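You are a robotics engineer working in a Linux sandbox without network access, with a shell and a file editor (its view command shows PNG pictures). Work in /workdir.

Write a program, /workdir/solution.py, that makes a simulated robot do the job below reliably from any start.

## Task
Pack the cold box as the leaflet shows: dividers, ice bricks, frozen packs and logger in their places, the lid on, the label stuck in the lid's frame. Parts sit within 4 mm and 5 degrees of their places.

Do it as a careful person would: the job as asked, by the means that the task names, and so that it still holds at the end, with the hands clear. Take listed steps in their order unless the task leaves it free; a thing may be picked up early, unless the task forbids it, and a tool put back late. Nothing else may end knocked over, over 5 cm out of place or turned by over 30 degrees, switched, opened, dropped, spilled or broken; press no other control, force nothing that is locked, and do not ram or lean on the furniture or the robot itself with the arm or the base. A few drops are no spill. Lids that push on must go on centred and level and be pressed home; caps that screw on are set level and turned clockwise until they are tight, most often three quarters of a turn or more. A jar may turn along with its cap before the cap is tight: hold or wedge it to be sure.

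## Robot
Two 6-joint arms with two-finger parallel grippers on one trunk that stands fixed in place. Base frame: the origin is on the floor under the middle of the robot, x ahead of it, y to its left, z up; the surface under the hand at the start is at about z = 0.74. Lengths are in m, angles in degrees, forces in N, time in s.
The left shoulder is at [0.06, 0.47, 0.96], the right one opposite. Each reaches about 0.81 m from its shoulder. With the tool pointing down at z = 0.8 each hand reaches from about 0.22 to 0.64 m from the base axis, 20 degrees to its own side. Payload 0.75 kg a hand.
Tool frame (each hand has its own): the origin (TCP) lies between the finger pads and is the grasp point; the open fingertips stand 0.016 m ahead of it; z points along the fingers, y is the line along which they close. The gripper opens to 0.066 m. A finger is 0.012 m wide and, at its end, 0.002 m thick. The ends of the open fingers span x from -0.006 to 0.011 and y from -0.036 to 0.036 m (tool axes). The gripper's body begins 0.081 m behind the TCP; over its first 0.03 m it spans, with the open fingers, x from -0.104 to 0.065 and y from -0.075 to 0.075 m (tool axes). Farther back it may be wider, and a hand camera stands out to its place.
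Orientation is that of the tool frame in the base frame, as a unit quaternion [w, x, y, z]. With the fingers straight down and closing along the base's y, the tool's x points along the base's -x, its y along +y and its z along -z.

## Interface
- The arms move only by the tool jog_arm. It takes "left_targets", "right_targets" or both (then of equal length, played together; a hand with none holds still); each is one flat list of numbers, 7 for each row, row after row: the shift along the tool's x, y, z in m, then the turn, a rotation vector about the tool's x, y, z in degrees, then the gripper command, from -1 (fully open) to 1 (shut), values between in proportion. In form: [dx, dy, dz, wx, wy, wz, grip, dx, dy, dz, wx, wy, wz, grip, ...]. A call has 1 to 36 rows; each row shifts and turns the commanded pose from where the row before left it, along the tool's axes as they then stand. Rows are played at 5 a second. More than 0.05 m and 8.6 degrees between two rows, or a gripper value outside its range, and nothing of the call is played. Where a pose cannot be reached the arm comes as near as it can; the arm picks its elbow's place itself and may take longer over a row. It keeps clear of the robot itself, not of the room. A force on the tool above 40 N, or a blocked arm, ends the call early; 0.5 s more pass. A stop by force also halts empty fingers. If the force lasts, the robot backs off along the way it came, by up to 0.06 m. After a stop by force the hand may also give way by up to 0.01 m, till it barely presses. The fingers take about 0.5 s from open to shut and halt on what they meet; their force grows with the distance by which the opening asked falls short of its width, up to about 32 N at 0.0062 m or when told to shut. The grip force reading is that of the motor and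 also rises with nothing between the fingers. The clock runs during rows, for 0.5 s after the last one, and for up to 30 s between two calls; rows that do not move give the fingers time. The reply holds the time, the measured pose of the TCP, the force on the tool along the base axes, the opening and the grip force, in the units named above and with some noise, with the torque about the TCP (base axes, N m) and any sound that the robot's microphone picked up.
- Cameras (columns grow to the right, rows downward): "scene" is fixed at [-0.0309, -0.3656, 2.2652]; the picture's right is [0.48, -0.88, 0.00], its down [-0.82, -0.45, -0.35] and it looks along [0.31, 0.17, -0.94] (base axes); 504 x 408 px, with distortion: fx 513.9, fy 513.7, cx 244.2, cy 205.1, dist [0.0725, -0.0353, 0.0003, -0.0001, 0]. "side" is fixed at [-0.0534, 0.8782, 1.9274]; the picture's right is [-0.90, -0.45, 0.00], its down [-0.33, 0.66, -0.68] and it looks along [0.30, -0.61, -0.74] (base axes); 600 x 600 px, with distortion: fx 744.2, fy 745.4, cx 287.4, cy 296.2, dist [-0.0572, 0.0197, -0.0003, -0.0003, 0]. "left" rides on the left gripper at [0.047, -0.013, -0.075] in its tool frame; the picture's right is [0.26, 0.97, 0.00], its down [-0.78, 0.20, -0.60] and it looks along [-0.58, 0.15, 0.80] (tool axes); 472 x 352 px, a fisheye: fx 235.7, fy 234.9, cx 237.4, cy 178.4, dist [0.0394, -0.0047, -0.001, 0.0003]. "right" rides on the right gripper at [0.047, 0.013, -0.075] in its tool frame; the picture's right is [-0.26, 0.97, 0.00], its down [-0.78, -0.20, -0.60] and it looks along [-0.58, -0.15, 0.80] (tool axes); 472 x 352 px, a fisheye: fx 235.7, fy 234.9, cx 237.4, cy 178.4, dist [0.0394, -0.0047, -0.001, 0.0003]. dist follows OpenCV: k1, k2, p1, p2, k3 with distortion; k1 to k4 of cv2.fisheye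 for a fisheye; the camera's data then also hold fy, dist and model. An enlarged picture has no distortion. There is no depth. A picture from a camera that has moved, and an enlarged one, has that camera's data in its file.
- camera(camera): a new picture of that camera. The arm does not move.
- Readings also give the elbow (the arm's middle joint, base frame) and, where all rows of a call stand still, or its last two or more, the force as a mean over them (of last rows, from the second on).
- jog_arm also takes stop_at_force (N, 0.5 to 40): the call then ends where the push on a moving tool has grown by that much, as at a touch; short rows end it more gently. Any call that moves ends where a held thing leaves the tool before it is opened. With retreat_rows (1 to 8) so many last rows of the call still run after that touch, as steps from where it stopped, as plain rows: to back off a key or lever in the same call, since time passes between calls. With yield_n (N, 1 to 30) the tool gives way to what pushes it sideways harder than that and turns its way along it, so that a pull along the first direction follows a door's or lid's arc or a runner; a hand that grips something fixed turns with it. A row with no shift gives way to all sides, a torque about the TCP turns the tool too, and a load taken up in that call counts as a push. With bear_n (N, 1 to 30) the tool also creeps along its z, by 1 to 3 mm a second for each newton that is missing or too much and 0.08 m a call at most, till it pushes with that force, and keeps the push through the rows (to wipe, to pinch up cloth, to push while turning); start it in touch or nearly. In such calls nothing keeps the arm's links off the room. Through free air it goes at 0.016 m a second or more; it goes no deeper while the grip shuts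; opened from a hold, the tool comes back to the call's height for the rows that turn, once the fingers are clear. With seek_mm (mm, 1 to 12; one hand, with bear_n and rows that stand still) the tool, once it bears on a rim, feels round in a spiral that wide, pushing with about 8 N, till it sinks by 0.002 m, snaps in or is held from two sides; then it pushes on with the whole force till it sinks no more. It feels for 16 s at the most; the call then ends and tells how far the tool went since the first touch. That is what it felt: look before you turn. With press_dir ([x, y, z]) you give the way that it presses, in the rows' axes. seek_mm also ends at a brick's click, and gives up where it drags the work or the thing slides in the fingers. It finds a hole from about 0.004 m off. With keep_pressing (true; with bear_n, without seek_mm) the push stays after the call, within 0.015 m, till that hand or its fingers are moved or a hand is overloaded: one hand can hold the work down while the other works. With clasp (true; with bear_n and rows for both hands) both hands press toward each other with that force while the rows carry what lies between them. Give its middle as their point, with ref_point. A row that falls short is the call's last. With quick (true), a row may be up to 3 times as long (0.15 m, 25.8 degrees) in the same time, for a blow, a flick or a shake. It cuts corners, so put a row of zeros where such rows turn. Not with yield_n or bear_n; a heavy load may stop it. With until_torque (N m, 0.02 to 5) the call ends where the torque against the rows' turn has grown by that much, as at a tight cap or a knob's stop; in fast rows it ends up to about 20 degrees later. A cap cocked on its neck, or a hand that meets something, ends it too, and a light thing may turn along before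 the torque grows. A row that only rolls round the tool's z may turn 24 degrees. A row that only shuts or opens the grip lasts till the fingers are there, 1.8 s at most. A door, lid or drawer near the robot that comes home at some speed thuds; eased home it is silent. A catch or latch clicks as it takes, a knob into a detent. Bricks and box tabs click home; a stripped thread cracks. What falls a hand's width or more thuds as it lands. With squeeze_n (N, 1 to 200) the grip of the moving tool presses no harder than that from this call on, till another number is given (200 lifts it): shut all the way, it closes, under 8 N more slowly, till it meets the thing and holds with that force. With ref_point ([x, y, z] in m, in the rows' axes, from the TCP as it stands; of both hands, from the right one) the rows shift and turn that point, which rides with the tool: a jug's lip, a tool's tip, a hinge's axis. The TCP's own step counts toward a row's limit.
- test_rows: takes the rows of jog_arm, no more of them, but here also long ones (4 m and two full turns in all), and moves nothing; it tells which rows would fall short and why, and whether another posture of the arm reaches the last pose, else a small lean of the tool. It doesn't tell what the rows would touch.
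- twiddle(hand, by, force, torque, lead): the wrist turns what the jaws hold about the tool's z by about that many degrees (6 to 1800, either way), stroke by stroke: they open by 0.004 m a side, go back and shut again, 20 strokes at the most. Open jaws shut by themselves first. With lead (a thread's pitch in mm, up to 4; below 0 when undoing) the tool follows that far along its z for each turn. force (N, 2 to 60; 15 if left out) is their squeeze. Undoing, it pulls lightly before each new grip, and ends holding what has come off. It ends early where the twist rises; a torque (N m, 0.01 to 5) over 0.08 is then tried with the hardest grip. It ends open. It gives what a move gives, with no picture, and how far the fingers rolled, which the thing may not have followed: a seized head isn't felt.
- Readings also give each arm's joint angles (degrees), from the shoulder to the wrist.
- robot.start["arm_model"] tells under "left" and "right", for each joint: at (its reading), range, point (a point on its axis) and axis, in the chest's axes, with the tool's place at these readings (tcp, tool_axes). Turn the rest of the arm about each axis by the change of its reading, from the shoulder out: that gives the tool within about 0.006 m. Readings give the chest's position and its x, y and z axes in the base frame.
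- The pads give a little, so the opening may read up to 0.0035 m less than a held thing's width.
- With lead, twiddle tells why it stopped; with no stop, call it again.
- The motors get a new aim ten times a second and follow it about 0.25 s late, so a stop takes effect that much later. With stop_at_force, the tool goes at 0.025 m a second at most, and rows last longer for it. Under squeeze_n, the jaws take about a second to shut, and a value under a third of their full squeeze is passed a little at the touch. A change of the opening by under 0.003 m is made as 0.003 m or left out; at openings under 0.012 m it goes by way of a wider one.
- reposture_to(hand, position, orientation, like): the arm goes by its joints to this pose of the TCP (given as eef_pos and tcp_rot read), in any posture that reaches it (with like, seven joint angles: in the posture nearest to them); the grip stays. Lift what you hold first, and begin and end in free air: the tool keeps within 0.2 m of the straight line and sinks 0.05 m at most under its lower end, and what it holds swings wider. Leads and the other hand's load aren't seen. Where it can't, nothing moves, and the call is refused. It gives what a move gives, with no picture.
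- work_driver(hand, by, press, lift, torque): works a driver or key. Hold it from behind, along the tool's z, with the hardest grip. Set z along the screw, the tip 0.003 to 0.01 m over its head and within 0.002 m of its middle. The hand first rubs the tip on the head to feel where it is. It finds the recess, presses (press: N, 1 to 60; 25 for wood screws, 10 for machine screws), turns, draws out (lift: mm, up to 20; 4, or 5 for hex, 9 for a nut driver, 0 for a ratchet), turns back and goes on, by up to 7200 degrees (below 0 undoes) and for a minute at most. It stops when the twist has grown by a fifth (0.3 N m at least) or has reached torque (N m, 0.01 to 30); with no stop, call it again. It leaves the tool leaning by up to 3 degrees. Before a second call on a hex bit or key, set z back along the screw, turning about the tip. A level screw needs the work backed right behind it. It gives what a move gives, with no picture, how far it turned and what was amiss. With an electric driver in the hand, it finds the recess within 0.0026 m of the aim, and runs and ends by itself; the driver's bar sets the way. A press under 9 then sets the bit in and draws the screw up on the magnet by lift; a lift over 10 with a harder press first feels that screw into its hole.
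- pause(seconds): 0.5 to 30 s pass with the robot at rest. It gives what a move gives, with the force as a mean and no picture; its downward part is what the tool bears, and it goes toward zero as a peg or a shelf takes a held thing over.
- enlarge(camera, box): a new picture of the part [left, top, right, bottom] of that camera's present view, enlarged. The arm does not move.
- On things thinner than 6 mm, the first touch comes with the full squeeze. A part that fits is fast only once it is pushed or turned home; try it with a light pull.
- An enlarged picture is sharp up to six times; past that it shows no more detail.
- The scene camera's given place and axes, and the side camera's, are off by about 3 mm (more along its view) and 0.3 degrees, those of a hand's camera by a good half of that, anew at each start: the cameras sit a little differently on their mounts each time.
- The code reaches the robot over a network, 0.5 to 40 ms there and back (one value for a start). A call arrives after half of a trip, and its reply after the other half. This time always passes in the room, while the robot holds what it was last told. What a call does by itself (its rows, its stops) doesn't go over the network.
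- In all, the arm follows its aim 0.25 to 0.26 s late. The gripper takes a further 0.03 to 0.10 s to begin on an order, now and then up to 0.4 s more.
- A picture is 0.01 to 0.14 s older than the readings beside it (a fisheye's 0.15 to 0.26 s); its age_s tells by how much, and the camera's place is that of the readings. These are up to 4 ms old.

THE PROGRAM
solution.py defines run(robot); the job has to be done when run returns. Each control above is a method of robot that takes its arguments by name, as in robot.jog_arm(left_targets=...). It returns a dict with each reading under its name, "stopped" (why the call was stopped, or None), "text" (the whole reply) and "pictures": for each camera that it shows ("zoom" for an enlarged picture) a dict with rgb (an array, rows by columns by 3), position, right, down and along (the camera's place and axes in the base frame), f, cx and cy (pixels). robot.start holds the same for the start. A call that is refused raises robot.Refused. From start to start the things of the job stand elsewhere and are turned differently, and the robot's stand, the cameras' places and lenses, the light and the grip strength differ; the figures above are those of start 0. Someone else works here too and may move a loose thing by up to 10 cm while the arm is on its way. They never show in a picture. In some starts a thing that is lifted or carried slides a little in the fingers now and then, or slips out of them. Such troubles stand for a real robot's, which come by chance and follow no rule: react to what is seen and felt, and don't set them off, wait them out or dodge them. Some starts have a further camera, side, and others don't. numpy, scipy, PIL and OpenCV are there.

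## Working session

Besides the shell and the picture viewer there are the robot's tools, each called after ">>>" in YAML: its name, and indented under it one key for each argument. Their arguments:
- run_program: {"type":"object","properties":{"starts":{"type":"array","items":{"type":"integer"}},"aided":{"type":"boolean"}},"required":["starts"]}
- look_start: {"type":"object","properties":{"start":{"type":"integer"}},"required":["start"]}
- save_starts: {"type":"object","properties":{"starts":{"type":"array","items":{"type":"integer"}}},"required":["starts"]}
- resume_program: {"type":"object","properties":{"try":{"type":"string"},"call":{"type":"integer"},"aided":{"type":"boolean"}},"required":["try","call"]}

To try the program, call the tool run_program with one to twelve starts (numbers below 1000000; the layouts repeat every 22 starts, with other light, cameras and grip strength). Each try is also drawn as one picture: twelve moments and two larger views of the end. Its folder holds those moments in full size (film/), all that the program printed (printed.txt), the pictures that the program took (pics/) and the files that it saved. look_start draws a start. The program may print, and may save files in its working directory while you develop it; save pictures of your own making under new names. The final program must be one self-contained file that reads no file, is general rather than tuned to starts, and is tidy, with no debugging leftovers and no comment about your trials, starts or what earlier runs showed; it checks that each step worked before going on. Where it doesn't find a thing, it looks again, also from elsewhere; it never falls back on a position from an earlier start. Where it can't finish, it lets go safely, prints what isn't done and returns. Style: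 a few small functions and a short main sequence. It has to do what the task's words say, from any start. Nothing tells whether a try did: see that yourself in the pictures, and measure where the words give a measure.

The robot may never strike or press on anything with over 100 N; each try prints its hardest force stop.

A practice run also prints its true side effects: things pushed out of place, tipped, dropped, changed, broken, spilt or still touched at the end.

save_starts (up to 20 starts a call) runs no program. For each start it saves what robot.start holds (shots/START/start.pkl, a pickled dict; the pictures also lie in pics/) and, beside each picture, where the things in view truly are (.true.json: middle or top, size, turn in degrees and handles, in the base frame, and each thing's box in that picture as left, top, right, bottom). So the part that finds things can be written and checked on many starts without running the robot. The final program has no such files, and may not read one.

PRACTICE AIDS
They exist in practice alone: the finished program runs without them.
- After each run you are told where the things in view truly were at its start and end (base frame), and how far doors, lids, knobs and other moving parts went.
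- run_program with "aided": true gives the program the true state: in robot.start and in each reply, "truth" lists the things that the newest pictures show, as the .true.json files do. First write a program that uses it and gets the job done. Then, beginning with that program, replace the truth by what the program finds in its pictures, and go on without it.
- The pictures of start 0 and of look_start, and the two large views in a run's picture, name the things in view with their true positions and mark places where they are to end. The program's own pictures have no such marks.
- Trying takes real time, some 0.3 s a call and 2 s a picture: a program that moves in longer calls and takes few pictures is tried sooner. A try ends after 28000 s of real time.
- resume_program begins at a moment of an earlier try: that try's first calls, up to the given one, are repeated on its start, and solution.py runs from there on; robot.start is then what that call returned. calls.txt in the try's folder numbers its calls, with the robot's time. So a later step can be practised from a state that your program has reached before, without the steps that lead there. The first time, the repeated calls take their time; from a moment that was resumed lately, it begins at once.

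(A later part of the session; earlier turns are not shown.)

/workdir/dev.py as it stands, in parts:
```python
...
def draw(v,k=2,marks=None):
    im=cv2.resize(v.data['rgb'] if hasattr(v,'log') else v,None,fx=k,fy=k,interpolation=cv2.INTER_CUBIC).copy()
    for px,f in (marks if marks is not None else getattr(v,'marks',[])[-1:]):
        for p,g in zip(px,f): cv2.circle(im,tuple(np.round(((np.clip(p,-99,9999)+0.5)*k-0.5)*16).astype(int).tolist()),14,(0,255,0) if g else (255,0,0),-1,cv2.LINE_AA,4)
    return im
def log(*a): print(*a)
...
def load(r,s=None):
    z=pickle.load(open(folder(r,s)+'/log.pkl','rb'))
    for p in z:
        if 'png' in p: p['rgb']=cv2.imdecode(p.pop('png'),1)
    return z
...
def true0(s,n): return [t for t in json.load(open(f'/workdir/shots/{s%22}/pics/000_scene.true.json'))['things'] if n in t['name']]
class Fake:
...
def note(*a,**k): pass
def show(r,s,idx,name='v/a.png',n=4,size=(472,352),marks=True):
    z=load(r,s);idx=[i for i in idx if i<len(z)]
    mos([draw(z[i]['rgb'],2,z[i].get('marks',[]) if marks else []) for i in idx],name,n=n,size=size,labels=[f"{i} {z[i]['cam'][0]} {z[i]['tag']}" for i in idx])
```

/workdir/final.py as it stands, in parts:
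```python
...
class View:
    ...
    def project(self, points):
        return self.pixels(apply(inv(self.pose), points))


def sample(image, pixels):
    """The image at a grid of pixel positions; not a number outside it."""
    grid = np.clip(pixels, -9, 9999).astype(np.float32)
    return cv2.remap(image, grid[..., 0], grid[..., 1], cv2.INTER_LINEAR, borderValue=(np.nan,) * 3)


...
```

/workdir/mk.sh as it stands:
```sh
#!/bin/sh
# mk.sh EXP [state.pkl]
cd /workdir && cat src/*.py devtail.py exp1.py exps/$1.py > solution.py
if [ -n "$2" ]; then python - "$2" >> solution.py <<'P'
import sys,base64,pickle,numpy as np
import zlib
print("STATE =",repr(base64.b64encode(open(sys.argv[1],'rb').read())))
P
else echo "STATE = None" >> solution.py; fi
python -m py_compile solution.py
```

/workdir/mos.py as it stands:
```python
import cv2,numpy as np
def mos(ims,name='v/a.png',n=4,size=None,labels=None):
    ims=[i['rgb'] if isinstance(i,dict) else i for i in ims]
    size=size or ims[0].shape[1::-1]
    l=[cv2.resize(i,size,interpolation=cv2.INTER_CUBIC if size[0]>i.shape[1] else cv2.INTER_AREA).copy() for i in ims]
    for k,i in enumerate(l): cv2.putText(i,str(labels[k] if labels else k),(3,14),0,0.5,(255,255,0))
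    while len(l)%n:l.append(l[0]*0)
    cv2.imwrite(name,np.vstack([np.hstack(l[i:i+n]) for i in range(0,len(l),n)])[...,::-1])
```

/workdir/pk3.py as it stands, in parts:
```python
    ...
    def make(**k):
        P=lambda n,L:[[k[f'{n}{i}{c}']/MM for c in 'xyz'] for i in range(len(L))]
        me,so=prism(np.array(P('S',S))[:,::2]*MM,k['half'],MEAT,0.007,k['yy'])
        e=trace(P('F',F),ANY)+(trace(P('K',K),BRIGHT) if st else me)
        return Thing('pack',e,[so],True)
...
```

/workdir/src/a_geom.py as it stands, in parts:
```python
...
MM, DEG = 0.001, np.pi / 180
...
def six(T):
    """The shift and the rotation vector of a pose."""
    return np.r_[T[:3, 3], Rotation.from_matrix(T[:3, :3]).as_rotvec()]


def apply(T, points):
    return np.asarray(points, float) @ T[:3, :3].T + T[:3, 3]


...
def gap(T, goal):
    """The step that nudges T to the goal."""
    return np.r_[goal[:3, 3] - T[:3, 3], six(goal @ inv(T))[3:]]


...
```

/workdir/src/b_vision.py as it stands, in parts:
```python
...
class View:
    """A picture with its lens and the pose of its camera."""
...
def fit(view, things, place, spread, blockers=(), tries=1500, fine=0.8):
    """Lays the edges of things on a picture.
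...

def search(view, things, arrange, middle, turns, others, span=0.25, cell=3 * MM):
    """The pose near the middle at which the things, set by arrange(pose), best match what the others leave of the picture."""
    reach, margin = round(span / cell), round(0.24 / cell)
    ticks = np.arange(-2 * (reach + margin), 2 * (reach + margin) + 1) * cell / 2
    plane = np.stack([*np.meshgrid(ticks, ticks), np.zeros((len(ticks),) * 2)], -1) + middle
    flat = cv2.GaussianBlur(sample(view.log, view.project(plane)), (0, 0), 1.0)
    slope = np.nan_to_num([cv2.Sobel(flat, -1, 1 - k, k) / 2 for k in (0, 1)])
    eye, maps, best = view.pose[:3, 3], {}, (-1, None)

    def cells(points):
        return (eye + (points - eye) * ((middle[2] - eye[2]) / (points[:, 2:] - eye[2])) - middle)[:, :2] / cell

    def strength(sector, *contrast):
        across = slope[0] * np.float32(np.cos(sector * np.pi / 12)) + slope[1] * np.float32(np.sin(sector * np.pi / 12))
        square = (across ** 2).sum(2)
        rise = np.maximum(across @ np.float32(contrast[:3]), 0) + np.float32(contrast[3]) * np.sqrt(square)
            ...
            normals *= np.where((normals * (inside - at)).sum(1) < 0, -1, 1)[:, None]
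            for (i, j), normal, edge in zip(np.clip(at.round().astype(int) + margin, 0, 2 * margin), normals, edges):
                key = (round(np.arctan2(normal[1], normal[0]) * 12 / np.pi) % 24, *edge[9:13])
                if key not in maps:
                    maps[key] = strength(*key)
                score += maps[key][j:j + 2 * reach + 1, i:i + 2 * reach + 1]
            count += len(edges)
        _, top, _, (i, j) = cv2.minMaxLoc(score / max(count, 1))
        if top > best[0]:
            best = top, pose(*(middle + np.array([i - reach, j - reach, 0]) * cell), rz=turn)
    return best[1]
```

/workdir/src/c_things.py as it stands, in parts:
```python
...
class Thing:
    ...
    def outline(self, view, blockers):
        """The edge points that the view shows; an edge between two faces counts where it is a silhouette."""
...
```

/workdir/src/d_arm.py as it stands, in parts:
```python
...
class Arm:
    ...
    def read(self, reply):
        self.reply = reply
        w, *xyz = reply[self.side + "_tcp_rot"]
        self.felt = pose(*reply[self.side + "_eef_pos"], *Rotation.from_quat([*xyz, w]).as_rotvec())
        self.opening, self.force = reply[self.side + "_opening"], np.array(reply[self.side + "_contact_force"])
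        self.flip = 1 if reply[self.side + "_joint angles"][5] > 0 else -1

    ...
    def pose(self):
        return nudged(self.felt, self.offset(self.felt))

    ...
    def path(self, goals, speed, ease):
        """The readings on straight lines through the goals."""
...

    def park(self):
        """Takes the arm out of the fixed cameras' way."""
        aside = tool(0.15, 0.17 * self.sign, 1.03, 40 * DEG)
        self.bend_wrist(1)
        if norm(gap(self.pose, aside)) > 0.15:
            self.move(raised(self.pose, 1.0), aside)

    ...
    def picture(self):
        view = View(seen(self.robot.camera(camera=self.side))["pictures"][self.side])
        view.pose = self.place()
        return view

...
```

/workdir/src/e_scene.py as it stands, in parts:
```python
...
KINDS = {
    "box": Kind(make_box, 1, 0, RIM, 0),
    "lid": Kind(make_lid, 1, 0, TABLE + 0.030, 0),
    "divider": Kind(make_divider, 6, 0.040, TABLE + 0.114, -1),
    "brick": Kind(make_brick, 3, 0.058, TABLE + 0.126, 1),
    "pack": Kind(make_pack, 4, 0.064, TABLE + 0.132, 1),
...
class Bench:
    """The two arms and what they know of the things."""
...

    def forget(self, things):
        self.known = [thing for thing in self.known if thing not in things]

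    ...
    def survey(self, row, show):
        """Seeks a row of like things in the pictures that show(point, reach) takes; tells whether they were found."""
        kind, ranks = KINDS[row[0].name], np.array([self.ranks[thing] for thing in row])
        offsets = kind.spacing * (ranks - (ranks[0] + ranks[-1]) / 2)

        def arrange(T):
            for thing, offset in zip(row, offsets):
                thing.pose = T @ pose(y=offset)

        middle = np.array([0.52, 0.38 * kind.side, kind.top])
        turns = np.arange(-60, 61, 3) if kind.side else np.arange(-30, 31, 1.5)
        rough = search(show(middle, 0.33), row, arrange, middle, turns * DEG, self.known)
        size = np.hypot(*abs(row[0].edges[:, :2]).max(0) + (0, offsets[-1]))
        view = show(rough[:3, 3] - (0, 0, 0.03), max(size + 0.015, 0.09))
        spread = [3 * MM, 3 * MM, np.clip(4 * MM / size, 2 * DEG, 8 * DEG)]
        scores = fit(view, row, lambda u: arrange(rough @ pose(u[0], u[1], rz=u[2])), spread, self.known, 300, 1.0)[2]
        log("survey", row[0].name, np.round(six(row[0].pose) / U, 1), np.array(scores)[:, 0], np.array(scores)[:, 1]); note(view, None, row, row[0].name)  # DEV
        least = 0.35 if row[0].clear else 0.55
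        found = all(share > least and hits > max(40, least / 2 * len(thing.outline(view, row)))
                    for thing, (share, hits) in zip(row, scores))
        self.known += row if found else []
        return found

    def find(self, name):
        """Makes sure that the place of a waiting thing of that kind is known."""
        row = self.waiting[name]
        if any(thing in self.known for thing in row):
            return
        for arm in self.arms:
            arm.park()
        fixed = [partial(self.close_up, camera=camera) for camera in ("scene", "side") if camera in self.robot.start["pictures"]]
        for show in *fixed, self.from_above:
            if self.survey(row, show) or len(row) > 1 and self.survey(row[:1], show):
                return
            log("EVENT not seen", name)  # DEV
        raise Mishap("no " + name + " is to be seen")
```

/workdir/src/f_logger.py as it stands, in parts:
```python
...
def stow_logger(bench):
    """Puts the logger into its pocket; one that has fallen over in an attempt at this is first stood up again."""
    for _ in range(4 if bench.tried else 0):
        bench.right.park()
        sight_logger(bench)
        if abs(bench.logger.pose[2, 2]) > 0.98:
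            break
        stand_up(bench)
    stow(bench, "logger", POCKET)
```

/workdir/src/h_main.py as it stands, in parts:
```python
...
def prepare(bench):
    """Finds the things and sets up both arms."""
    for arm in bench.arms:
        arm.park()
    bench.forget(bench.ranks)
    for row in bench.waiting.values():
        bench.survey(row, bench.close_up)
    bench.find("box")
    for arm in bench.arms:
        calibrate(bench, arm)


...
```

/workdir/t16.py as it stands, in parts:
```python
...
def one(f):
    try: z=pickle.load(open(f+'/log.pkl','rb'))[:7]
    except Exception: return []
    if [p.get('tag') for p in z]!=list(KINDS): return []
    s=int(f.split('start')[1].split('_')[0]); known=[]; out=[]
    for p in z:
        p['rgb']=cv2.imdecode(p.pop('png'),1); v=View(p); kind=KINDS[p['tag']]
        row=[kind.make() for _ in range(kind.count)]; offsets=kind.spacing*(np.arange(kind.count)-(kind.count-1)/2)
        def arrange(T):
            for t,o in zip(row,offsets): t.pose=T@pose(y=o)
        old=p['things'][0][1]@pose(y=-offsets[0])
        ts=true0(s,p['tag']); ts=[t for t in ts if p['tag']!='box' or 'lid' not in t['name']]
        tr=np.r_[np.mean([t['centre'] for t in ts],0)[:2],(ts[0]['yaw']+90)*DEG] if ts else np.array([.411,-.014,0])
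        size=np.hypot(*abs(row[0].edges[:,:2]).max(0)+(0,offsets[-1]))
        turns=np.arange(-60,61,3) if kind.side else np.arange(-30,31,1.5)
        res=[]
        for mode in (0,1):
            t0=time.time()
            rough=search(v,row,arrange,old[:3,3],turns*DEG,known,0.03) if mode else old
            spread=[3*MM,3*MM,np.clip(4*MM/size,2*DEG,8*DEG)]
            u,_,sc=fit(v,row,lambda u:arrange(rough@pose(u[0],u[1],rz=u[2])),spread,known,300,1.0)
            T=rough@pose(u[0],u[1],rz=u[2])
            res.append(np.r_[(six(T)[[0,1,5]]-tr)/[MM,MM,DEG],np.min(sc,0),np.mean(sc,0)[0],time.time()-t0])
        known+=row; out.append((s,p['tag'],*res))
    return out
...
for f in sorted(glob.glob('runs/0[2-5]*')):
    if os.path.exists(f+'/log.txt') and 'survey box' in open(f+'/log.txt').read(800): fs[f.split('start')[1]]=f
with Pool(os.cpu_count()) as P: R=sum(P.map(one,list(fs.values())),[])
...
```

```bash
cd /workdir && sed -i "s/known,0.03)/known,0.075)/" t16.py && OMP_NUM_THREADS=1 OPENBLAS_NUM_THREADS=1 python t16.py | tail -n +22; python -c "
from dev import *
a=load(53,81); b=load(53,75)
print([(i,p['tag']) for i,p in enumerate(a) if 'pack' in p['tag']][:14])
mos([draw(p['rgb'],2,m) for p in (a[4],b[3]) for m in (p['marks'],[])],'v/a.png',n=2,size=(640,500))"; grep -A14 "## pack" runs/053_start81/log.txt | grep -E "##|plan|see|TRUE|in hand" | cut -c1-170
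```

```text
10 divider [ 5.18 36.    0.34  0.05 10.    0.73] [ -5.66  -2.49   0.34   0.82 113.     0.86]
27 pack [-11.15   1.61  -3.53   0.35  95.     0.47] [-11.14   1.62  -3.54   0.34  94.     0.47]
28 lid [  6.44  -2.09  -0.07   0.78 414.     0.78] [ -7.54  -2.08  -0.13   1.   451.     1.  ]
41 brick [-3.93 -4.26 -0.17  0.54 59.    0.77] [-3.92 -4.27 -0.17  0.54 59.    0.76]
60 pack [ 0.05 59.53 -3.72  0.18 40.    0.51] [ 0.03 59.52 -3.73  0.18 40.    0.51]
73 divider [16.09  1.65  0.44  0.42 91.    0.63] [ -0.05   3.2    0.48   0.71 137.     0.83]
73 brick [-5.31 -3.28  0.01  0.57 60.    0.62] [-5.18 -3.01 -0.03  0.55 58.    0.6 ]
75 brick [-2.81  3.11  1.19  0.47 50.    0.69] [-2.81  3.11  1.19  0.47 50.    0.69]
81 pack [ 16.35   8.21 -11.17   0.36 102.     0.44] [ 14.76  -4.8    2.2    0.38 108.     0.42]
[(4, 'pack'), (103, 'pack'), (104, 'pack -0.056'), (105, 'pack -0.056'), (106, 'pack -0.056'), (107, 'pack -0.056'), (108, 'pack -0.056'), (109, 'pack -0.056'), (110, 'pack -0.056'), (111, 'pack -0.056'), (112, 'pack -0.056'), (113, 'pack -0.056'), (114, 'pack -0.056'), (115, 'pack -0.056')]
## pack -0.056
  plan -0.092 left 0 [35.     0.    -0.127  0.021  0.014  0.008]
  see r 0.68 None box [409.3 -16.7  -0.3] bo0.68/521 li0.67/270 di0.58/69 di0.66/79 di0.61/72 di0.82/97 br0.25/11 br0.23/10 br0.95/40 pa0.50/56 pa0.45/55 pa0.51/63
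  see l 0.23 [ 0.8  0.3  0.3  0.2 -0.  -0.5] box [409.5 -16.3  -0.3] bo0.86/19 li0.97/30 di0.62/13 pa0.23/27 pa0.24/39 pa0.20/27 pa0.26/14
## pack -0.018
  plan -0.108 left 1 [25.    -0.002 -0.118  0.002  0.008  0.01 ]
  see l 0.25 [ 1.2 -2.6  0.2 -0.5 -0.  -1. ] box [408.8 -15.6  -0.5] li1.00/22 pa0.25/33 pa0.15/26 pa0.15/19
  TRUE [0.421, 0.301, 0.808] -76.0 90 [0.744, 0.872] est-true [12.   4.9  0.2] rot [-0.5 -0.   4.8]
  in hand [ 1.269  0.    -0.524  0.    -0.102  0.   ]
## pack 0.051
  plan -0.122 left 2 [25.     0.    -0.13   0.     0.008  0.01 ]
  see l 0.33 [ 1.3  0.7  0.3 -0.3 -0.  -0.7] box [408.6 -15.8  -0.4] li0.93/27 pa0.33/43 pa0.21/35
  TRUE [0.408, 0.365, 0.808] -77.0 90 [0.744, 0.872] est-true [19.4  8.2  0.3] rot [-0.3 -0.1  4.9]
  in hand [-1.32   0.     1.361  0.    -0.001  0.   ]
## pack 0.088
  plan -0.124 left 3 [25.     0.    -0.124  0.     0.     0.234]
  see l 0.43 [-0.5  0.5  0.  -0.2  0.   0.1] box [408.  -16.4  -0.4] li0.69/24 pa0.43/54
  TRUE [0.396, 0.428, 0.808] -77.0 90 [0.744, 0.872] est-true [24.2  9.1  0. ] rot [-0.2 -0.   5.7]
  in hand [-1.371  0.     0.381  0.    -0.07   0.   ]
```

View /workdir/v/a.png

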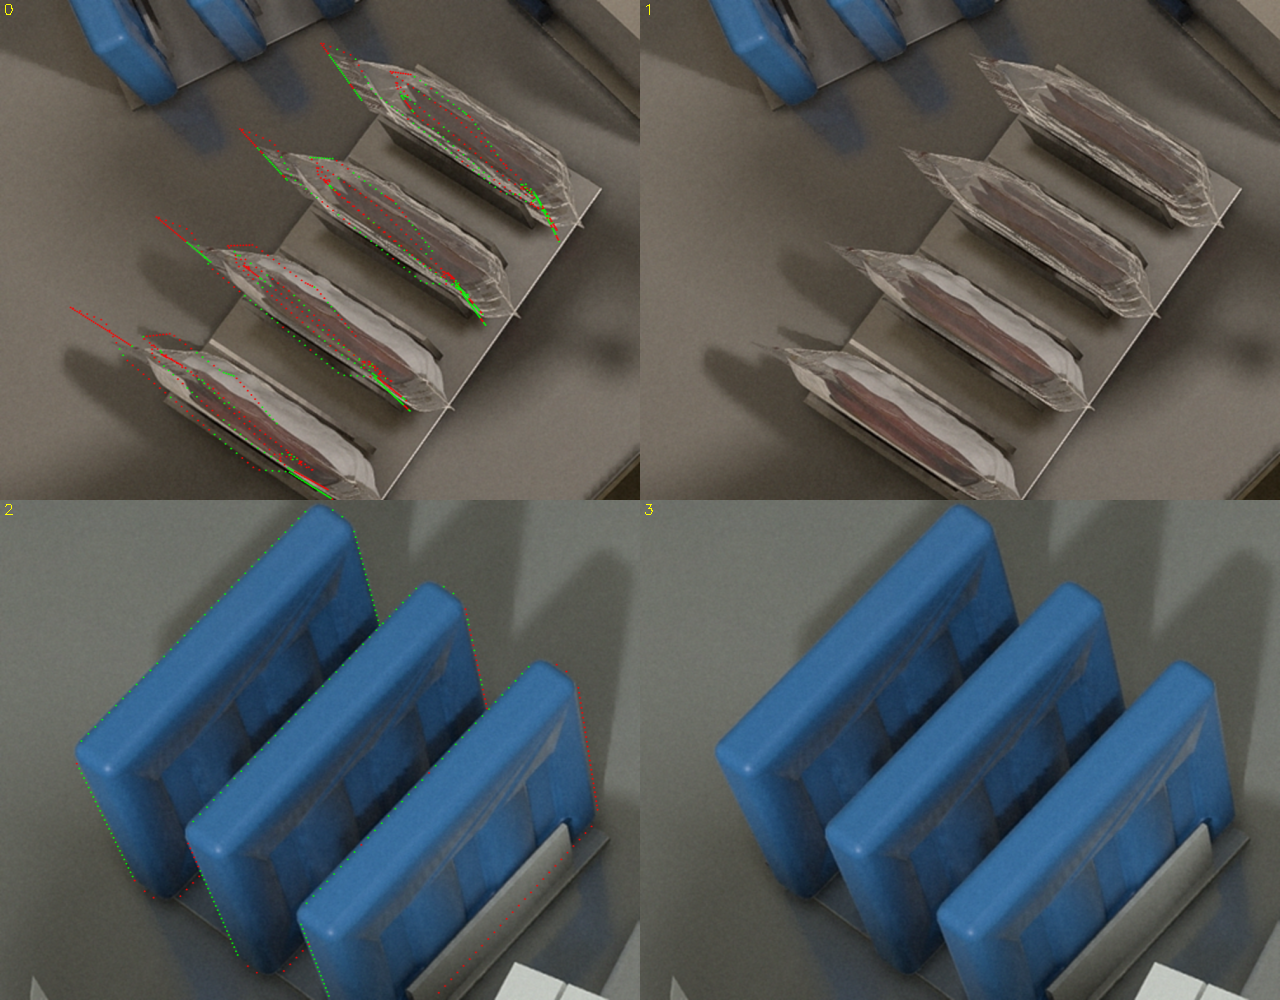

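```bash
cd /workdir && cp -r src src_bak053 && python - <<'E'
def sub(f, a, b):
    t = open(f).read(); assert t.count(a) == 1, (f, a, t.count(a)); open(f, "w").write(t.replace(a, b))
B = "src/b_vision.py"
sub(B, '"""The pose near the middle at which the things, set by arrange(pose), best match what the others leave of the picture."""',
 '"""For each turn, the pose near the middle at which the things, set by arrange(pose), best match what the others\n    leave of the picture; the best of them comes first."""')
sub(B, "eye, maps, best = view.pose[:3, 3], {}, (-1, None)", "eye, maps, finds = view.pose[:3, 3], {}, []")
sub(B, """        if top > best[0]:
            best = top, pose(*(middle + np.array([i - reach, j - reach, 0]) * cell), rz=turn)
    return best[1]
""", """        finds.append((-top, turn, middle + np.array([i - reach, j - reach, 0]) * cell))
    return [pose(*place, rz=turn) for _, turn, place in sorted(finds)]
""")
E
cat > t17.py <<'E'
from dev import *
for r,s in (53,81),(36,60),(None,27),(53,73):
    if r is None: r=int(sorted(f for f in glob.glob(f'runs/*_start{s}') if 'survey box' in open(f+'/log.txt').read(800))[-1][5:8])
    p=load(r,s)[4]; v=View(p); kind=KINDS['pack']; row=[kind.make() for _ in range(4)]; offsets=kind.spacing*(np.arange(4)-1.5)
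    def arrange(T):
        for t,o in zip(row,offsets): t.pose=T@pose(y=o)
    ts=sorted(true0(s,'pack'),key=lambda t:t['centre'][1]); d=np.subtract(ts[-1]['centre'],ts[0]['centre'])
    tr=np.r_[np.mean([t['centre'] for t in ts],0)[:2],np.arctan2(-d[0],d[1])]
    old=p['things'][0][1]@pose(y=-offsets[0])
    print(s)
    for k,rough in enumerate([pose(*tr[:2],kind.top,rz=tr[2])]+search(v,row,arrange,old[:3,3],np.arange(-60,61,3)*DEG,[],0.075)[:8]):
        u,_,sc=fit(v,row,lambda u:arrange(rough@pose(u[0],u[1],rz=u[2])),[5*MM,3*MM,2*DEG],[],600,1.0)
        T=rough@pose(u[0],u[1],rz=u[2])
        print(' ',k,((six(rough)[[0,1,5]]-tr)/[MM,MM,DEG]).round(1),((six(T)[[0,1,5]]-tr)/[MM,MM,DEG]).round(1),np.min(sc,0).round(2),np.mean(sc,0).round(2))
E
python t17.py
```

```text
81
  0 [0. 0. 0.] [-4.9 -0.2 -1.5] [  0.46 120.  ] [  0.5  140.25]
  1 [12.2 -5.2  3.3] [ 6.8 -6.5  4.5] [  0.41 118.  ] [  0.44 124.75]
  2 [18.2 -2.2  6.3] [23.8 -1.1  7.7] [ 0.33 95.  ] [  0.39 112.  ]
  3 [24.2  0.8  9.3] [24.2 -0.9  7.9] [  0.36 102.  ] [  0.39 111.75]
  4 [12.2  6.8 -5.7] [ 6.9  5.7 -5.7] [  0.4 110. ] [  0.49 138.75]
  5 [ 3.2 -5.2  0.3] [-2.7  0.2 -1.7] [  0.47 127.  ] [  0.51 144.25]
  6 [18.2  6.8 -8.7] [25.3  8.9 -9.1] [ 0.34 97.  ] [  0.41 118.  ]
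  7 [ 24.2   3.8 -11.7] [ 29.5   5.6 -11.8] [ 0.31 90.  ] [  0.38 109.5 ]
  8 [27.2 12.8 -2.7] [29.1 16.  -3.2] [  0.4 113. ] [  0.45 127.75]
60
  0 [ 0.  0. -0.] [-2.2 -4.5 -0. ] [ 0.53 79.  ] [  0.6  127.75]
  1 [ 0.1 59.5 -1.2] [ 0.1 59.5  0.1] [ 0.18 39.  ] [  0.51 122.25]
  2 [ 0.1 59.5  1.8] [ 0.  59.5  0.1] [ 0.18 40.  ] [  0.51 122.  ]
  3 [ 3.1 62.5 -4.2] [ 0.  59.5  0. ] [ 0.18 39.  ] [  0.52 123.  ]
  4 [ 3.1 62.5  4.8] [ 0.1 59.5  0.1] [ 0.17 38.  ] [  0.51 121.75]
  5 [ 3.1 62.5 -7.2] [ 0.1 59.5  0. ] [ 0.17 38.  ] [  0.51 122.25]
  6 [ 0.1 62.5  7.8] [ 0.1 59.5  0.1] [ 0.17 38.  ] [  0.51 122.25]
  7 [  9.1  62.5 -10.2] [ 3.6 60.7 -3.8] [ 0.17 34.  ] [ 0.35 83.5 ]
  8 [ 6.1 65.5 10.8] [ 6.9 64.9  5.7] [ 0.15 33.  ] [ 0.28 68.25]
27
  0 [0. 0. 0.] [-11.1   1.6   0.3] [ 0.35 95.  ] [  0.47 108.5 ]
  1 [-10.    1.9  -1.2] [-11.1   1.6   0.3] [ 0.35 96.  ] [  0.47 107.  ]
  2 [-10.    1.9   1.8] [-11.1   1.6   0.3] [ 0.34 93.  ] [  0.47 107.5 ]
  3 [-13.    4.9  -4.2] [-11.1   1.6   0.2] [ 0.34 93.  ] [  0.47 108.  ]
  4 [-7.   1.9  4.8] [-11.1   1.6   0.3] [ 0.34 94.  ] [  0.47 108.5 ]
  5 [-1.   4.9  7.8] [-11.1   1.6   0.3] [ 0.35 95.  ] [  0.47 108.25]
  6 [-13.    4.9  -7.2] [-11.2   1.6   0.2] [ 0.35 96.  ] [  0.47 107.  ]
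  7 [-4.   7.9 10.8] [-6.1  8.3  8. ] [ 0.14 31.  ] [ 0.26 63.75]
  8 [-10.   76.9  13.8] [-6.9 76.9  9.5] [ 0.09 20.  ] [ 0.24 55.75]
73
  0 [0. 0. 0.] [-2.6 -5.7 -0. ] [  0.46 119.  ] [  0.51 131.75]
  1 [-2.5 -5.7 -0.3] [-2.6 -5.7 -0. ] [  0.44 118.  ] [  0.51 131.25]
  2 [-2.5 -2.7 -3.3] [-3.7 -6.  -0.6] [  0.44 117.  ] [  0.5  128.25]
  3 [ 0.5 -2.7  2.7] [-2.5 -5.7  0. ] [  0.43 118.  ] [  0.51 131.75]
  4 [-2.5 -2.7 -6.3] [-3.7 -6.1 -0.6] [  0.42 114.  ] [  0.5 128. ]
  5 [3.5 0.3 5.7] [-2.6 -5.6  0. ] [  0.44 119.  ] [  0.51 131.25]
  6 [-8.5 -2.7 -9.3] [-5.2 -1.7 -7.2] [ 0.32 75.  ] [ 0.39 99.5 ]
  7 [ -2.5  -2.7 -12.3] [-5.1 -1.6 -7.2] [ 0.32 76.  ] [  0.4 101.5]
  8 [3.5 3.3 8.7] [8.1 3.9 5.3] [ 0.29 76.  ] [ 0.33 89.25]
```

```bash
cd /workdir && python - <<'E'
def sub(f, a, b):
    t = open(f).read(); assert t.count(a) == 1, (f, a, t.count(a)); open(f, "w").write(t.replace(a, b))
E = "src/e_scene.py"
t = open(E).read()
a = t.index("        middle = np.array([0.52, 0.38"); b = t.index("        self.known += row if found")
t = t[:a] + '''        def refine(rough):
            spread = [4 * MM, 3 * MM, np.clip(4 * MM / size, 2 * DEG, 8 * DEG)]
            scores = fit(view, row, lambda u: arrange(rough @ pose(u[0], u[1], rz=u[2])), spread, self.known, 400, 1.0)[2]
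            return np.transpose(scores)

        middle = np.array([0.52, 0.38 * kind.side, kind.top])
        turns = (np.arange(-60, 61, 3) if kind.side else np.arange(-30, 31, 1.5)) * DEG
        middle = search(show(middle, 0.33), row, arrange, middle, turns, self.known, 0.25)[0][:3, 3]
        size = np.hypot(*abs(row[0].edges[:, :2]).max(0) + (0, offsets[-1]))
        view = show(middle - (0, 0, 0.03), max(size + 0.02, 0.09))
        finds = search(view, row, arrange, middle, turns, self.known, 0.075)[:8]
        shares, hits = refine(max(finds, key=lambda rough: np.dot(*refine(rough))))
        log("survey", row[0].name, np.round(six(row[0].pose) / U, 1), shares, hits); note(view, None, row, row[0].name)  # DEV
        least, whole = 0.36 if row[0].clear else 0.55, [len(thing.outline(view, row)) + 1 for thing in row]
        found = shares.mean() > least and min(shares) > 0.75 * least and min(hits / whole) > least / 2 and shares @ hits > 24
''' + t[b:]
open(E, "w").write(t)
sub("src/b_vision.py", "others, span=0.25, cell", "others, span, cell")
sub(E, """        for arm in self.arms:
            arm.park()
""", """        self.park()
""")
sub(E, """    def forget(self""", """    def park(self):
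        \"\"\"Takes both arms aside, first the one that reaches farther across.\"\"\"
        for arm in sorted(self.arms, key=lambda arm: arm.sign * arm.pose[1, 3]):
            arm.park()

    def forget(self""")
H = "src/h_main.py"
t = open(H).read(); assert t.count("""    for arm in bench.arms:
        arm.park()
""") == 2
open(H, "w").write(t.replace("""    for arm in bench.arms:
        arm.park()
""", """    bench.park()
"""))
sub("src/f_logger.py", "bench.right.park()", "bench.park()")
E
cat > t16.py <<'E'
from dev import *
import dev
from multiprocessing import Pool
cv2.setNumThreads(1)
def one(f):
    try: z=pickle.load(open(f+'/log.pkl','rb'))[:7]
    except Exception: return []
    if [p.get('tag') for p in z]!=list(KINDS): return []
    s=int(f.split('start')[1].split('_')[0]); out=[]; g=Bench(Fake(0)); L=[]
    dev.log=lambda *a: L.append(a)
    for p in z:
        p['rgb']=cv2.imdecode(p.pop('png'),1); v=View(p); row=g.waiting[p['tag']]
        old=np.mean([T for _,T in p['things']],0)
        real=dev.search
        dev.search=lambda *a: [old] if a[-1]>0.1 else real(*a)
        t0=time.time(); ok=g.survey(row,lambda *a:v); dev.search=real
        new=np.mean([t.pose for t in row],0)
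        out.append((s,p['tag'],ok,((six(new)-six(old))/U)[[0,1,5]].round(1),L[-1][3].round(2),round(time.time()-t0,1)))
    return out
fs={}
for f in sorted(glob.glob('runs/0[2-5]*')):
    if os.path.exists(f+'/log.txt') and 'survey box' in open(f+'/log.txt').read(800): fs[f.split('start')[1]]=f
with Pool(os.cpu_count()) as P: R=sum(P.map(one,list(fs.values())),[])
print(len(R), R[:7])
for r in R:
    if not r[2] or abs(r[3]).max()>1: print(*r)
E
time OMP_NUM_THREADS=1 OPENBLAS_NUM_THREADS=1 python t16.py
```

```text
434 [(10, 'box', np.True_, array([0., 0., 0.]), array([0.82]), 1.5), (10, 'lid', np.True_, array([ 0., -0., -0.]), array([1.]), 1.2), (10, 'divider', np.True_, array([-10.9, -38.5,  -0. ]), array([0.82, 0.85, 0.88, 0.85, 0.81, 0.95]), 2.0), (10, 'brick', np.True_, array([ 0., -0., -0.]), array([0.82, 0.92, 0.96]), 0.7), (10, 'pack', np.True_, array([ 0.3,  0. , -0. ]), array([0.55, 0.54, 0.59, 0.55]), 2.0), (10, 'logger', np.True_, array([ 0.,  0., -0.]), array([0.89]), 0.4), (10, 'label', np.True_, array([-0., -0., -0.]), array([1.]), 0.6)]
10 divider True [-10.9 -38.5  -0. ] [0.82 0.85 0.88 0.85 0.81 0.95] 2.0
3 pack True [ 1.3 -0.2  0.1] [0.5  0.53 0.68 0.58] 2.0
11 pack True [ 1.2 -0.   0.1] [0.55 0.44 0.63 0.64] 2.2
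14 divider True [-6.8 -0.4 -0. ] [0.83 0.98 0.89 0.75 0.74 0.83] 2.1
15 pack True [1.7 0.3 0.6] [0.53 0.45 0.6  0.65] 2.0
27 pack True [ 1.9 -0.3 -0. ] [0.34 0.44 0.62 0.5 ] 1.8
29 pack True [2.1 0.3 0.8] [0.37 0.5  0.65 0.7 ] 2.0
43 logger True [0.  0.1 1.1] [1.] 0.4
25 logger True [-0.1  0.3  2.7] [0.77] 0.4
28 lid True [-14.    0.   -0.1] [1.] 1.1
38 pack True [-6.2 -0.1 -0.9] [0.46 0.57 0.55 0.64] 2.2
40 pack True [-1.3  0.3 -0.5] [0.55 0.51 0.69 0.7 ] 2.3
42 divider True [-3.6  0.1 -0. ] [0.75 0.79 0.84 0.94 0.79 0.88] 2.4
49 pack True [-1.1  0.2 -0.6] [0.55 0.49 0.67 0.54] 2.1
50 logger True [0.1 0.  1.1] [1.] 0.4
57 pack True [-1.8  0.2 -0.7] [0.58 0.52 0.6  0.65] 3.1
60 pack False [-0. -0. -0.] [0.52 0.7  0.67 0.17] 2.2
62 pack True [-2.   0.3 -0.6] [0.57 0.57 0.62 0.56] 2.5
70 logger True [0.1 0.2 2. ] [1.] 0.4
73 divider True [-16.4   1.6   0. ] [0.77 0.9  0.92 0.96 0.78 0.7 ] 2.5
81 pack True [-17.7  -6.6   4.9] [0.57 0.5  0.5  0.49] 2.4
real	5m0.326s
user	9m13.532s
sys	0m8.176s
```

```bash
cd /workdir && python - <<'E'
def sub(f, a, b):
    t = open(f).read(); assert t.count(a) == 1, (f, a, t.count(a)); open(f, "w").write(t.replace(a, b))
E = "src/e_scene.py"
t = open(E).read()
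a = t.index("        middle = search(show(middle, 0.33)"); b = t.index("        shares, hits = refine")
t = t[:a] + '''        size = np.hypot(*abs(row[0].edges[:, :2]).max(0) + (0, offsets[-1]))
        for half, span in (0.33, 0.25), (size + 0.09, 0.075), (max(size + 0.02, 0.09), 0.03):
            view = show(middle - (0, 0, 0.03), half)
            finds = search(view, row, arrange, middle, turns, self.known, span)[:8]
            middle = finds[0][:3, 3]
''' + t[b:]
a = t.index("        self.park()\n        fixed"); b = t.index('            log("EVENT not seen"')
t = t[:a] + '''        fixed = [partial(self.close_up, camera=camera) for camera in ("scene", "side") if camera in self.robot.start["pictures"]]
        for things, show in product([row, row[:1]][:len(row)], [*fixed, self.from_above]):
            self.park()
            if self.survey(things, show):
                return
''' + t[b:]
open(E, "w").write(t)
E
cat > exps/surv.py <<'E'
def main(robot):
    g = Bench(robot); prepare(g); g.park()
    for name, row in g.waiting.items():
        ref = [t.pose for t in row]; print(name, int(row[0] in g.known), end=": ")
        for show in [partial(g.close_up, camera="side")] * ("side" in robot.start["pictures"]) + [g.from_above]:
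            g.forget(row); g.park(); ok = g.survey(row, show)
            print(int(ok), *np.round((gap(ref[0], row[0].pose) / U)[[0, 1, 5]]).astype(int), end=", ")
        g.forget(row); g.known += row
        for t, p in zip(row, ref): t.pose = p
E
./mk.sh surv
```

```text
(no output)
```

>>> run_program:
  starts: [60,81,73,10]
  aided: true

```text
start 60: the program ran to its end; ended at 192 s after 107 calls; force stops 0; side effects: none; picture: runs/054_start60/film.png
truly, at the start (base frame, m): card divider middle [0.356, -0.229, 0.799], turned -80.0 degrees; card divider middle [0.363, -0.269, 0.799], turned -80.0 degrees; card divider middle [0.37, -0.308, 0.799], turned -80.0 degrees; card divider middle [0.378, -0.348, 0.799], turned -80.0 degrees; card divider middle [0.385, -0.387, 0.799], turned -80.0 degrees; card divider middle [0.392, -0.426, 0.799], turned -80.0 degrees; ice brick middle [0.643, 0.317, 0.805], turned -104.0 degrees; ice brick middle [0.629, 0.261, 0.805], turned -104.0 degrees; ice brick middle [0.615, 0.204, 0.805], turned -104.0 degrees; frozen portion pack middle [0.368, 0.442, 0.808], turned -88.0 degrees; frozen portion pack middle [0.366, 0.378, 0.808], turned -88.0 degrees; frozen portion pack middle [0.364, 0.314, 0.808], turned -88.0 degrees; frozen portion pack middle [0.362, 0.25, 0.808], turned -88.0 degrees; temperature logger middle [0.588, -0.211, 0.782], turned -96.0 degrees; cold box lid middle [0.646, -0.012, 0.765], turned -90.0 degrees; shipping label middle [0.548, -0.395, 0.815], turned -87.0 degrees
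truly, at the end (base frame, m): card divider middle [0.356, -0.229, 0.799], turned -80.0 degrees; card divider middle [0.363, -0.269, 0.799], turned -80.0 degrees; card divider middle [0.37, -0.308, 0.799], turned -80.0 degrees; card divider middle [0.378, -0.348, 0.799], turned -80.0 degrees; card divider middle [0.385, -0.387, 0.799], turned -80.0 degrees; card divider middle [0.392, -0.426, 0.799], turned -80.0 degrees; ice brick middle [0.643, 0.317, 0.805], turned -104.0 degrees; ice brick middle [0.629, 0.261, 0.805], turned -104.0 degrees; ice brick middle [0.615, 0.204, 0.805], turned -104.0 degrees; frozen portion pack middle [0.368, 0.442, 0.808], turned -88.0 degrees; frozen portion pack middle [0.366, 0.378, 0.808], turned -88.0 degrees; frozen portion pack middle [0.364, 0.314, 0.808], turned -88.0 degrees; frozen portion pack middle [0.362, 0.25, 0.808], turned -88.0 degrees; temperature logger middle [0.588, -0.211, 0.782], turned -96.0 degrees; cold box lid middle [0.646, -0.012, 0.765], turned -90.0 degrees; shipping label middle [0.548, -0.395, 0.815], turned -87.0 degrees
box 1: 1 2 -1 0, 0 1 170 0, lid 1: 1 3 -3 0, 0 -29 -68 3, divider 1: 1 3 -4 0, 1 -1 1 0, brick 1: 1 2 0 0, 0 19 53 0, pack 0: 1 2 -67 -1, 0 118 220 5, logger 1: 1 2 -3 -2, 0 -228 -185 14, label 1: 1 3 -5 0, 1 2 4 0,

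start 81: the program ran to its end; ended at 196 s after 107 calls; force stops 0; side effects: none; picture: runs/054_start81/film.png
truly, at the start (base frame, m): card divider middle [0.353, -0.268, 0.799], turned -93.0 degrees; card divider middle [0.351, -0.308, 0.799], turned -93.0 degrees; card divider middle [0.349, -0.348, 0.799], turned -93.0 degrees; card divider middle [0.346, -0.388, 0.799], turned -93.0 degrees; card divider middle [0.344, -0.428, 0.799], turned -93.0 degrees; card divider middle [0.342, -0.468, 0.799], turned -93.0 degrees; ice brick middle [0.668, 0.323, 0.805], turned -107.0 degrees; ice brick middle [0.651, 0.267, 0.805], turned -107.0 degrees; ice brick middle [0.634, 0.212, 0.805], turned -107.0 degrees; frozen portion pack middle [0.395, 0.426, 0.808], turned -75.0 degrees; frozen portion pack middle [0.408, 0.363, 0.808], turned -75.0 degrees; frozen portion pack middle [0.421, 0.301, 0.808], turned -75.0 degrees; frozen portion pack middle [0.434, 0.238, 0.808], turned -75.0 degrees; temperature logger middle [0.514, -0.223, 0.782], turned -62.0 degrees; cold box lid middle [0.651, -0.015, 0.765], turned -90.0 degrees; shipping label middle [0.578, -0.376, 0.815], turned -96.0 degrees
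truly, at the end (base frame, m): card divider middle [0.353, -0.268, 0.799], turned -93.0 degrees; card divider middle [0.351, -0.308, 0.799], turned -93.0 degrees; card divider middle [0.349, -0.348, 0.799], turned -93.0 degrees; card divider middle [0.346, -0.388, 0.799], turned -93.0 degrees; card divider middle [0.344, -0.428, 0.799], turned -93.0 degrees; card divider middle [0.342, -0.468, 0.799], turned -93.0 degrees; ice brick middle [0.668, 0.323, 0.805], turned -107.0 degrees; ice brick middle [0.651, 0.267, 0.805], turned -107.0 degrees; ice brick middle [0.634, 0.212, 0.805], turned -107.0 degrees; frozen portion pack middle [0.395, 0.426, 0.808], turned -75.0 degrees; frozen portion pack middle [0.408, 0.363, 0.808], turned -75.0 degrees; frozen portion pack middle [0.421, 0.301, 0.808], turned -75.0 degrees; frozen portion pack middle [0.434, 0.238, 0.808], turned -75.0 degrees; temperature logger middle [0.514, -0.223, 0.782], turned -62.0 degrees; cold box lid middle [0.651, -0.015, 0.765], turned -90.0 degrees; shipping label middle [0.578, -0.376, 0.815], turned -96.0 degrees
box 1: 1 5 5 0, 0 2 106 0, lid 1: 1 3 4 0, 1 1 0 0, divider 1: 0 2 -33 0, 0 13 -1 0, brick 1: 1 1 3 0, 0 18 56 0, pack 1: 1 5 -3 6, 0 45 295 -4, logger 1: 1 4 5 1, 1 2 0 0, label 1: 1 4 5 0, 1 0 0 0,

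start 73: the program ran to its end; ended at 200 s after 107 calls; force stops 0; side effects: none; picture: runs/054_start73/film.png
truly, at the start (base frame, m): card divider middle [0.377, -0.264, 0.799], turned -96.0 degrees; card divider middle [0.373, -0.304, 0.799], turned -96.0 degrees; card divider middle [0.369, -0.344, 0.799], turned -96.0 degrees; card divider middle [0.365, -0.383, 0.799], turned -96.0 degrees; card divider middle [0.361, -0.423, 0.799], turned -96.0 degrees; card divider middle [0.357, -0.463, 0.799], turned -96.0 degrees; ice brick middle [0.605, 0.321, 0.805], turned -62.0 degrees; ice brick middle [0.632, 0.269, 0.805], turned -62.0 degrees; ice brick middle [0.658, 0.218, 0.805], turned -62.0 degrees; frozen portion pack middle [0.37, 0.407, 0.808], turned -74.0 degrees; frozen portion pack middle [0.384, 0.344, 0.808], turned -74.0 degrees; frozen portion pack middle [0.397, 0.282, 0.808], turned -74.0 degrees; frozen portion pack middle [0.411, 0.219, 0.808], turned -74.0 degrees; temperature logger middle [0.644, -0.225, 0.782], turned -99.0 degrees; cold box lid middle [0.649, -0.015, 0.765], turned -90.0 degrees; shipping label middle [0.586, -0.361, 0.815], turned -98.0 degrees
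truly, at the end (base frame, m): card divider middle [0.377, -0.264, 0.799], turned -96.0 degrees; card divider middle [0.373, -0.304, 0.799], turned -96.0 degrees; card divider middle [0.369, -0.344, 0.799], turned -96.0 degrees; card divider middle [0.365, -0.383, 0.799], turned -96.0 degrees; card divider middle [0.361, -0.423, 0.799], turned -96.0 degrees; card divider middle [0.357, -0.463, 0.799], turned -96.0 degrees; ice brick middle [0.605, 0.321, 0.805], turned -62.0 degrees; ice brick middle [0.632, 0.269, 0.805], turned -62.0 degrees; ice brick middle [0.658, 0.218, 0.805], turned -62.0 degrees; frozen portion pack middle [0.37, 0.407, 0.808], turned -74.0 degrees; frozen portion pack middle [0.384, 0.344, 0.808], turned -74.0 degrees; frozen portion pack middle [0.397, 0.282, 0.808], turned -74.0 degrees; frozen portion pack middle [0.411, 0.219, 0.808], turned -74.0 degrees; temperature logger middle [0.644, -0.225, 0.782], turned -99.0 degrees; cold box lid middle [0.649, -0.015, 0.765], turned -90.0 degrees; shipping label middle [0.586, -0.361, 0.815], turned -98.0 degrees
box 1: 1 3 -2 0, 0 178 97 0, lid 1: 1 6 -3 0, 1 3 3 0, divider 1: 1 0 -4 0, 1 -1 -1 0, brick 1: 1 6 2 -1, 1 5 0 -1, pack 1: 0 4 4 0, 0 90 394 -12, logger 1: 1 4 -4 -2, 1 2 1 0, label 1: 1 5 -6 0, 1 3 -1 0,

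start 10: the program ran to its end; ended at 196 s after 106 calls; force stops 0; side effects: none; picture: runs/054_start10/film.png
truly, at the start (base frame, m): card divider middle [0.401, -0.28, 0.799], turned -106.0 degrees; card divider middle [0.39, -0.319, 0.799], turned -106.0 degrees; card divider middle [0.379, -0.357, 0.799], turned -106.0 degrees; card divider middle [0.368, -0.396, 0.799], turned -106.0 degrees; card divider middle [0.357, -0.434, 0.799], turned -106.0 degrees; card divider middle [0.346, -0.473, 0.799], turned -106.0 degrees; ice brick middle [0.674, 0.313, 0.805], turned -119.0 degrees; ice brick middle [0.646, 0.263, 0.805], turned -119.0 degrees; ice brick middle [0.618, 0.212, 0.805], turned -119.0 degrees; frozen portion pack middle [0.343, 0.433, 0.808], turned -86.0 degrees; frozen portion pack middle [0.343, 0.369, 0.808], turned -86.0 degrees; frozen portion pack middle [0.343, 0.305, 0.808], turned -86.0 degrees; frozen portion pack middle [0.343, 0.241, 0.808], turned -86.0 degrees; temperature logger middle [0.619, -0.218, 0.782], turned -88.0 degrees; cold box lid middle [0.651, -0.015, 0.765], turned -90.0 degrees; shipping label middle [0.594, -0.379, 0.815], turned -121.0 degrees
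truly, at the end (base frame, m): card divider middle [0.401, -0.28, 0.799], turned -106.0 degrees; card divider middle [0.39, -0.319, 0.799], turned -106.0 degrees; card divider middle [0.379, -0.357, 0.799], turned -106.0 degrees; card divider middle [0.368, -0.396, 0.799], turned -106.0 degrees; card divider middle [0.357, -0.434, 0.799], turned -106.0 degrees; card divider middle [0.346, -0.473, 0.799], turned -106.0 degrees; ice brick middle [0.674, 0.313, 0.805], turned -119.0 degrees; ice brick middle [0.646, 0.263, 0.805], turned -119.0 degrees; ice brick middle [0.618, 0.212, 0.805], turned -119.0 degrees; frozen portion pack middle [0.343, 0.433, 0.808], turned -86.0 degrees; frozen portion pack middle [0.343, 0.369, 0.808], turned -86.0 degrees; frozen portion pack middle [0.343, 0.305, 0.808], turned -86.0 degrees; frozen portion pack middle [0.343, 0.241, 0.808], turned -86.0 degrees; temperature logger middle [0.619, -0.218, 0.782], turned -88.0 degrees; cold box lid middle [0.651, -0.015, 0.765], turned -90.0 degrees; shipping label middle [0.594, -0.379, 0.815], turned -121.0 degrees
box 1: 1 6 -6 0, 0 316 -13 0, lid 1: 1 7 -9 0, 1 6 3 0, divider 1: 1 3 -11 0, 0 9 39 0, brick 1: 1 7 -5 0, 0 32 48 0, pack 1: 1 5 -6 0, 0 155 378 -1, logger 1: 1 5 -10 0, 1 -23 -3 18, label 1: 1 5 -13 0, 1 -1 0 0,
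```

```bash
cd /workdir && grep -h "survey pack" runs/054_start{60,81}/log.txt; grep -h "survey logger" runs/054_start10/log.txt; python -c "
from dev import *
a=load(54,60); b=load(54,81); c=load(54,10)
ps=[a[4],b[4],[p for p in c if p['tag']=='logger'][-1]]
ims=[draw(p['rgb'],2,p['marks']) for p in ps]
fs=sorted(glob.glob('runs/054_start60/pics/*zoom*.png'))
ims+= [cv2.imread(f)[:,:,::-1].copy() for f in fs[12:14]]+[draw(p['rgb'],2,p['marks']) for p in [[p for p in a if p['tag']=='logger'][-1]]]
mos(ims,'v/a.png',n=3,size=(500,400))"
```

```text
survey pack [362.3 309.7 872.    0.    0.   -1.7] [0.542 0.723 0.656 0.194] [150. 170. 149.  43.]
survey pack [364.  242.9 872.    0.    0.   -2.3] [0.591 0.517 0.437 0.381] [169. 148. 125. 109.]
survey pack [480.6 530.2 872.    0.    0.    2.9] [0.061 0.355 0.071 0.093] [10. 65. 13. 17.]
survey pack [431.2 242.3 872.    0.    0.    6. ] [0.51  0.451 0.517 0.448] [146. 129. 148. 128.]
survey pack [436.2 239.2 872.    0.    0.   11.6] [0.558 0.462 0.552 0.453] [125. 109. 139. 125.]
survey pack [475.9 536.9 872.    0.    0.    1.7] [0.    0.35  0.169 0.159] [ 0. 64. 31. 29.]
survey logger [ 613.  -220.2  825.     0.     0.     1.9] [0.879] [58.]
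survey logger [ 618.4 -230.4  825.     0.     0.     1.8] [1.] [66.]
survey logger [ 590.4 -223.1  825.     0.     0.    19.9] [0.697] [46.]
```

View /workdir/v/a.png

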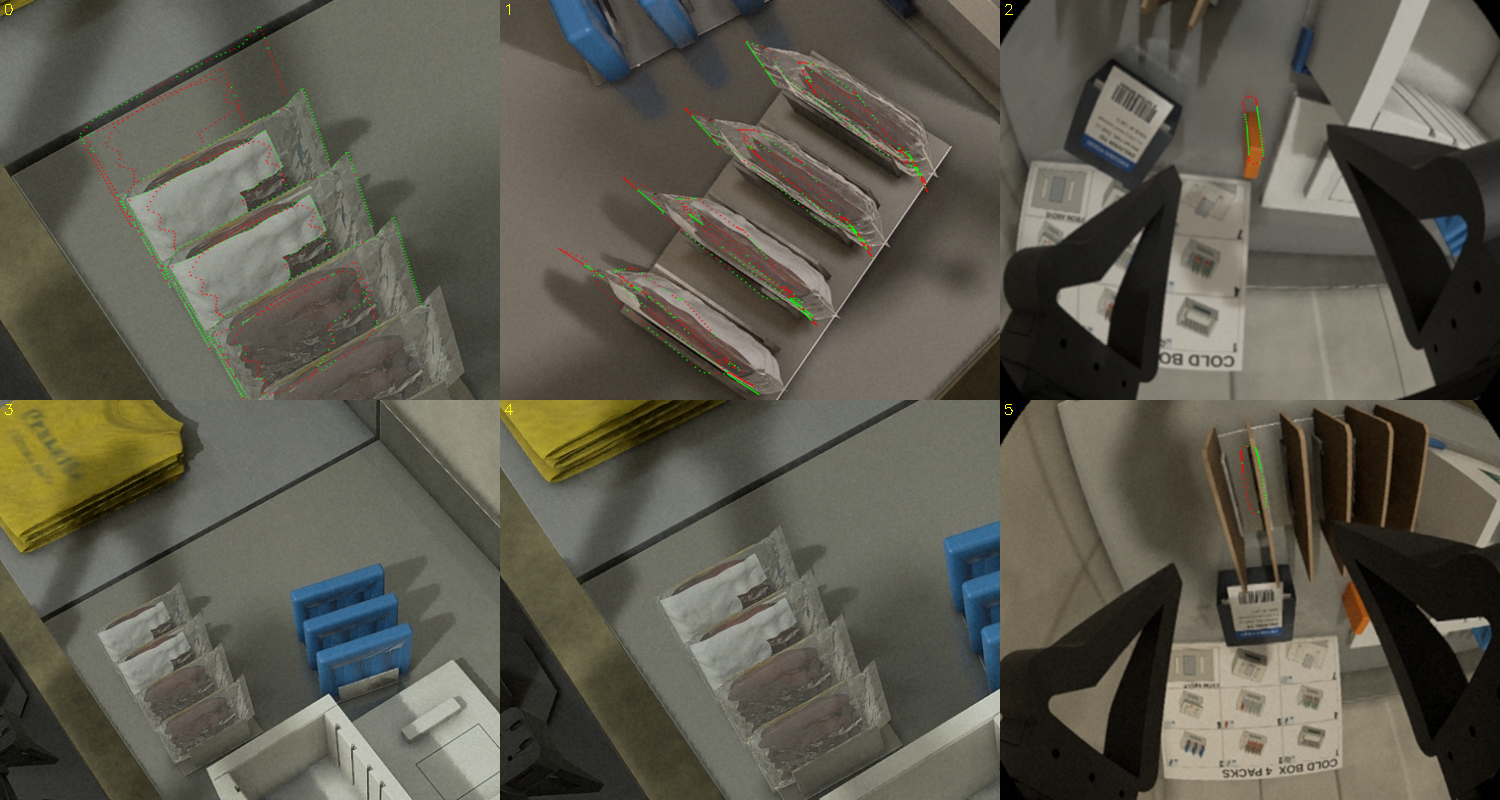

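```bash
cd /workdir && cat > t17.py <<'E'
from dev import *
ims=[]
for r,s,i in (54,81,4),(54,73,2),(54,81,3):
    p=load(r,s)[i]; v=View(p); n=p['tag']
    ts=sorted(true0(s,n),key=lambda t:t['centre'][1]); d=np.subtract(ts[-1]['centre'],ts[0]['centre'])
    T=pose(*np.mean([t['centre'] for t in ts],0)[:2],0.744,rz=np.arctan2(-d[0],d[1]))
    X,Y=np.meshgrid(np.arange(-100,100,.5)*MM,np.arange(-150,150,.5)*MM)
    im=np.uint8(np.nan_to_num(sample(p['rgb'].astype(np.float32),v.project(apply(T,np.stack([X,Y,0*X],-1))))))
    for k in range(0,600,20): im[k,:6 if k%100 else 14]=(255,255,0)
    for k in range(0,400,20): im[:6 if k%100 else 14,k]=(255,255,0)
    ims.append(im)
cv2.imwrite('v/a.png',np.hstack(ims)[:,:,::-1])
E
python t17.py
```

```text
(no output)
```

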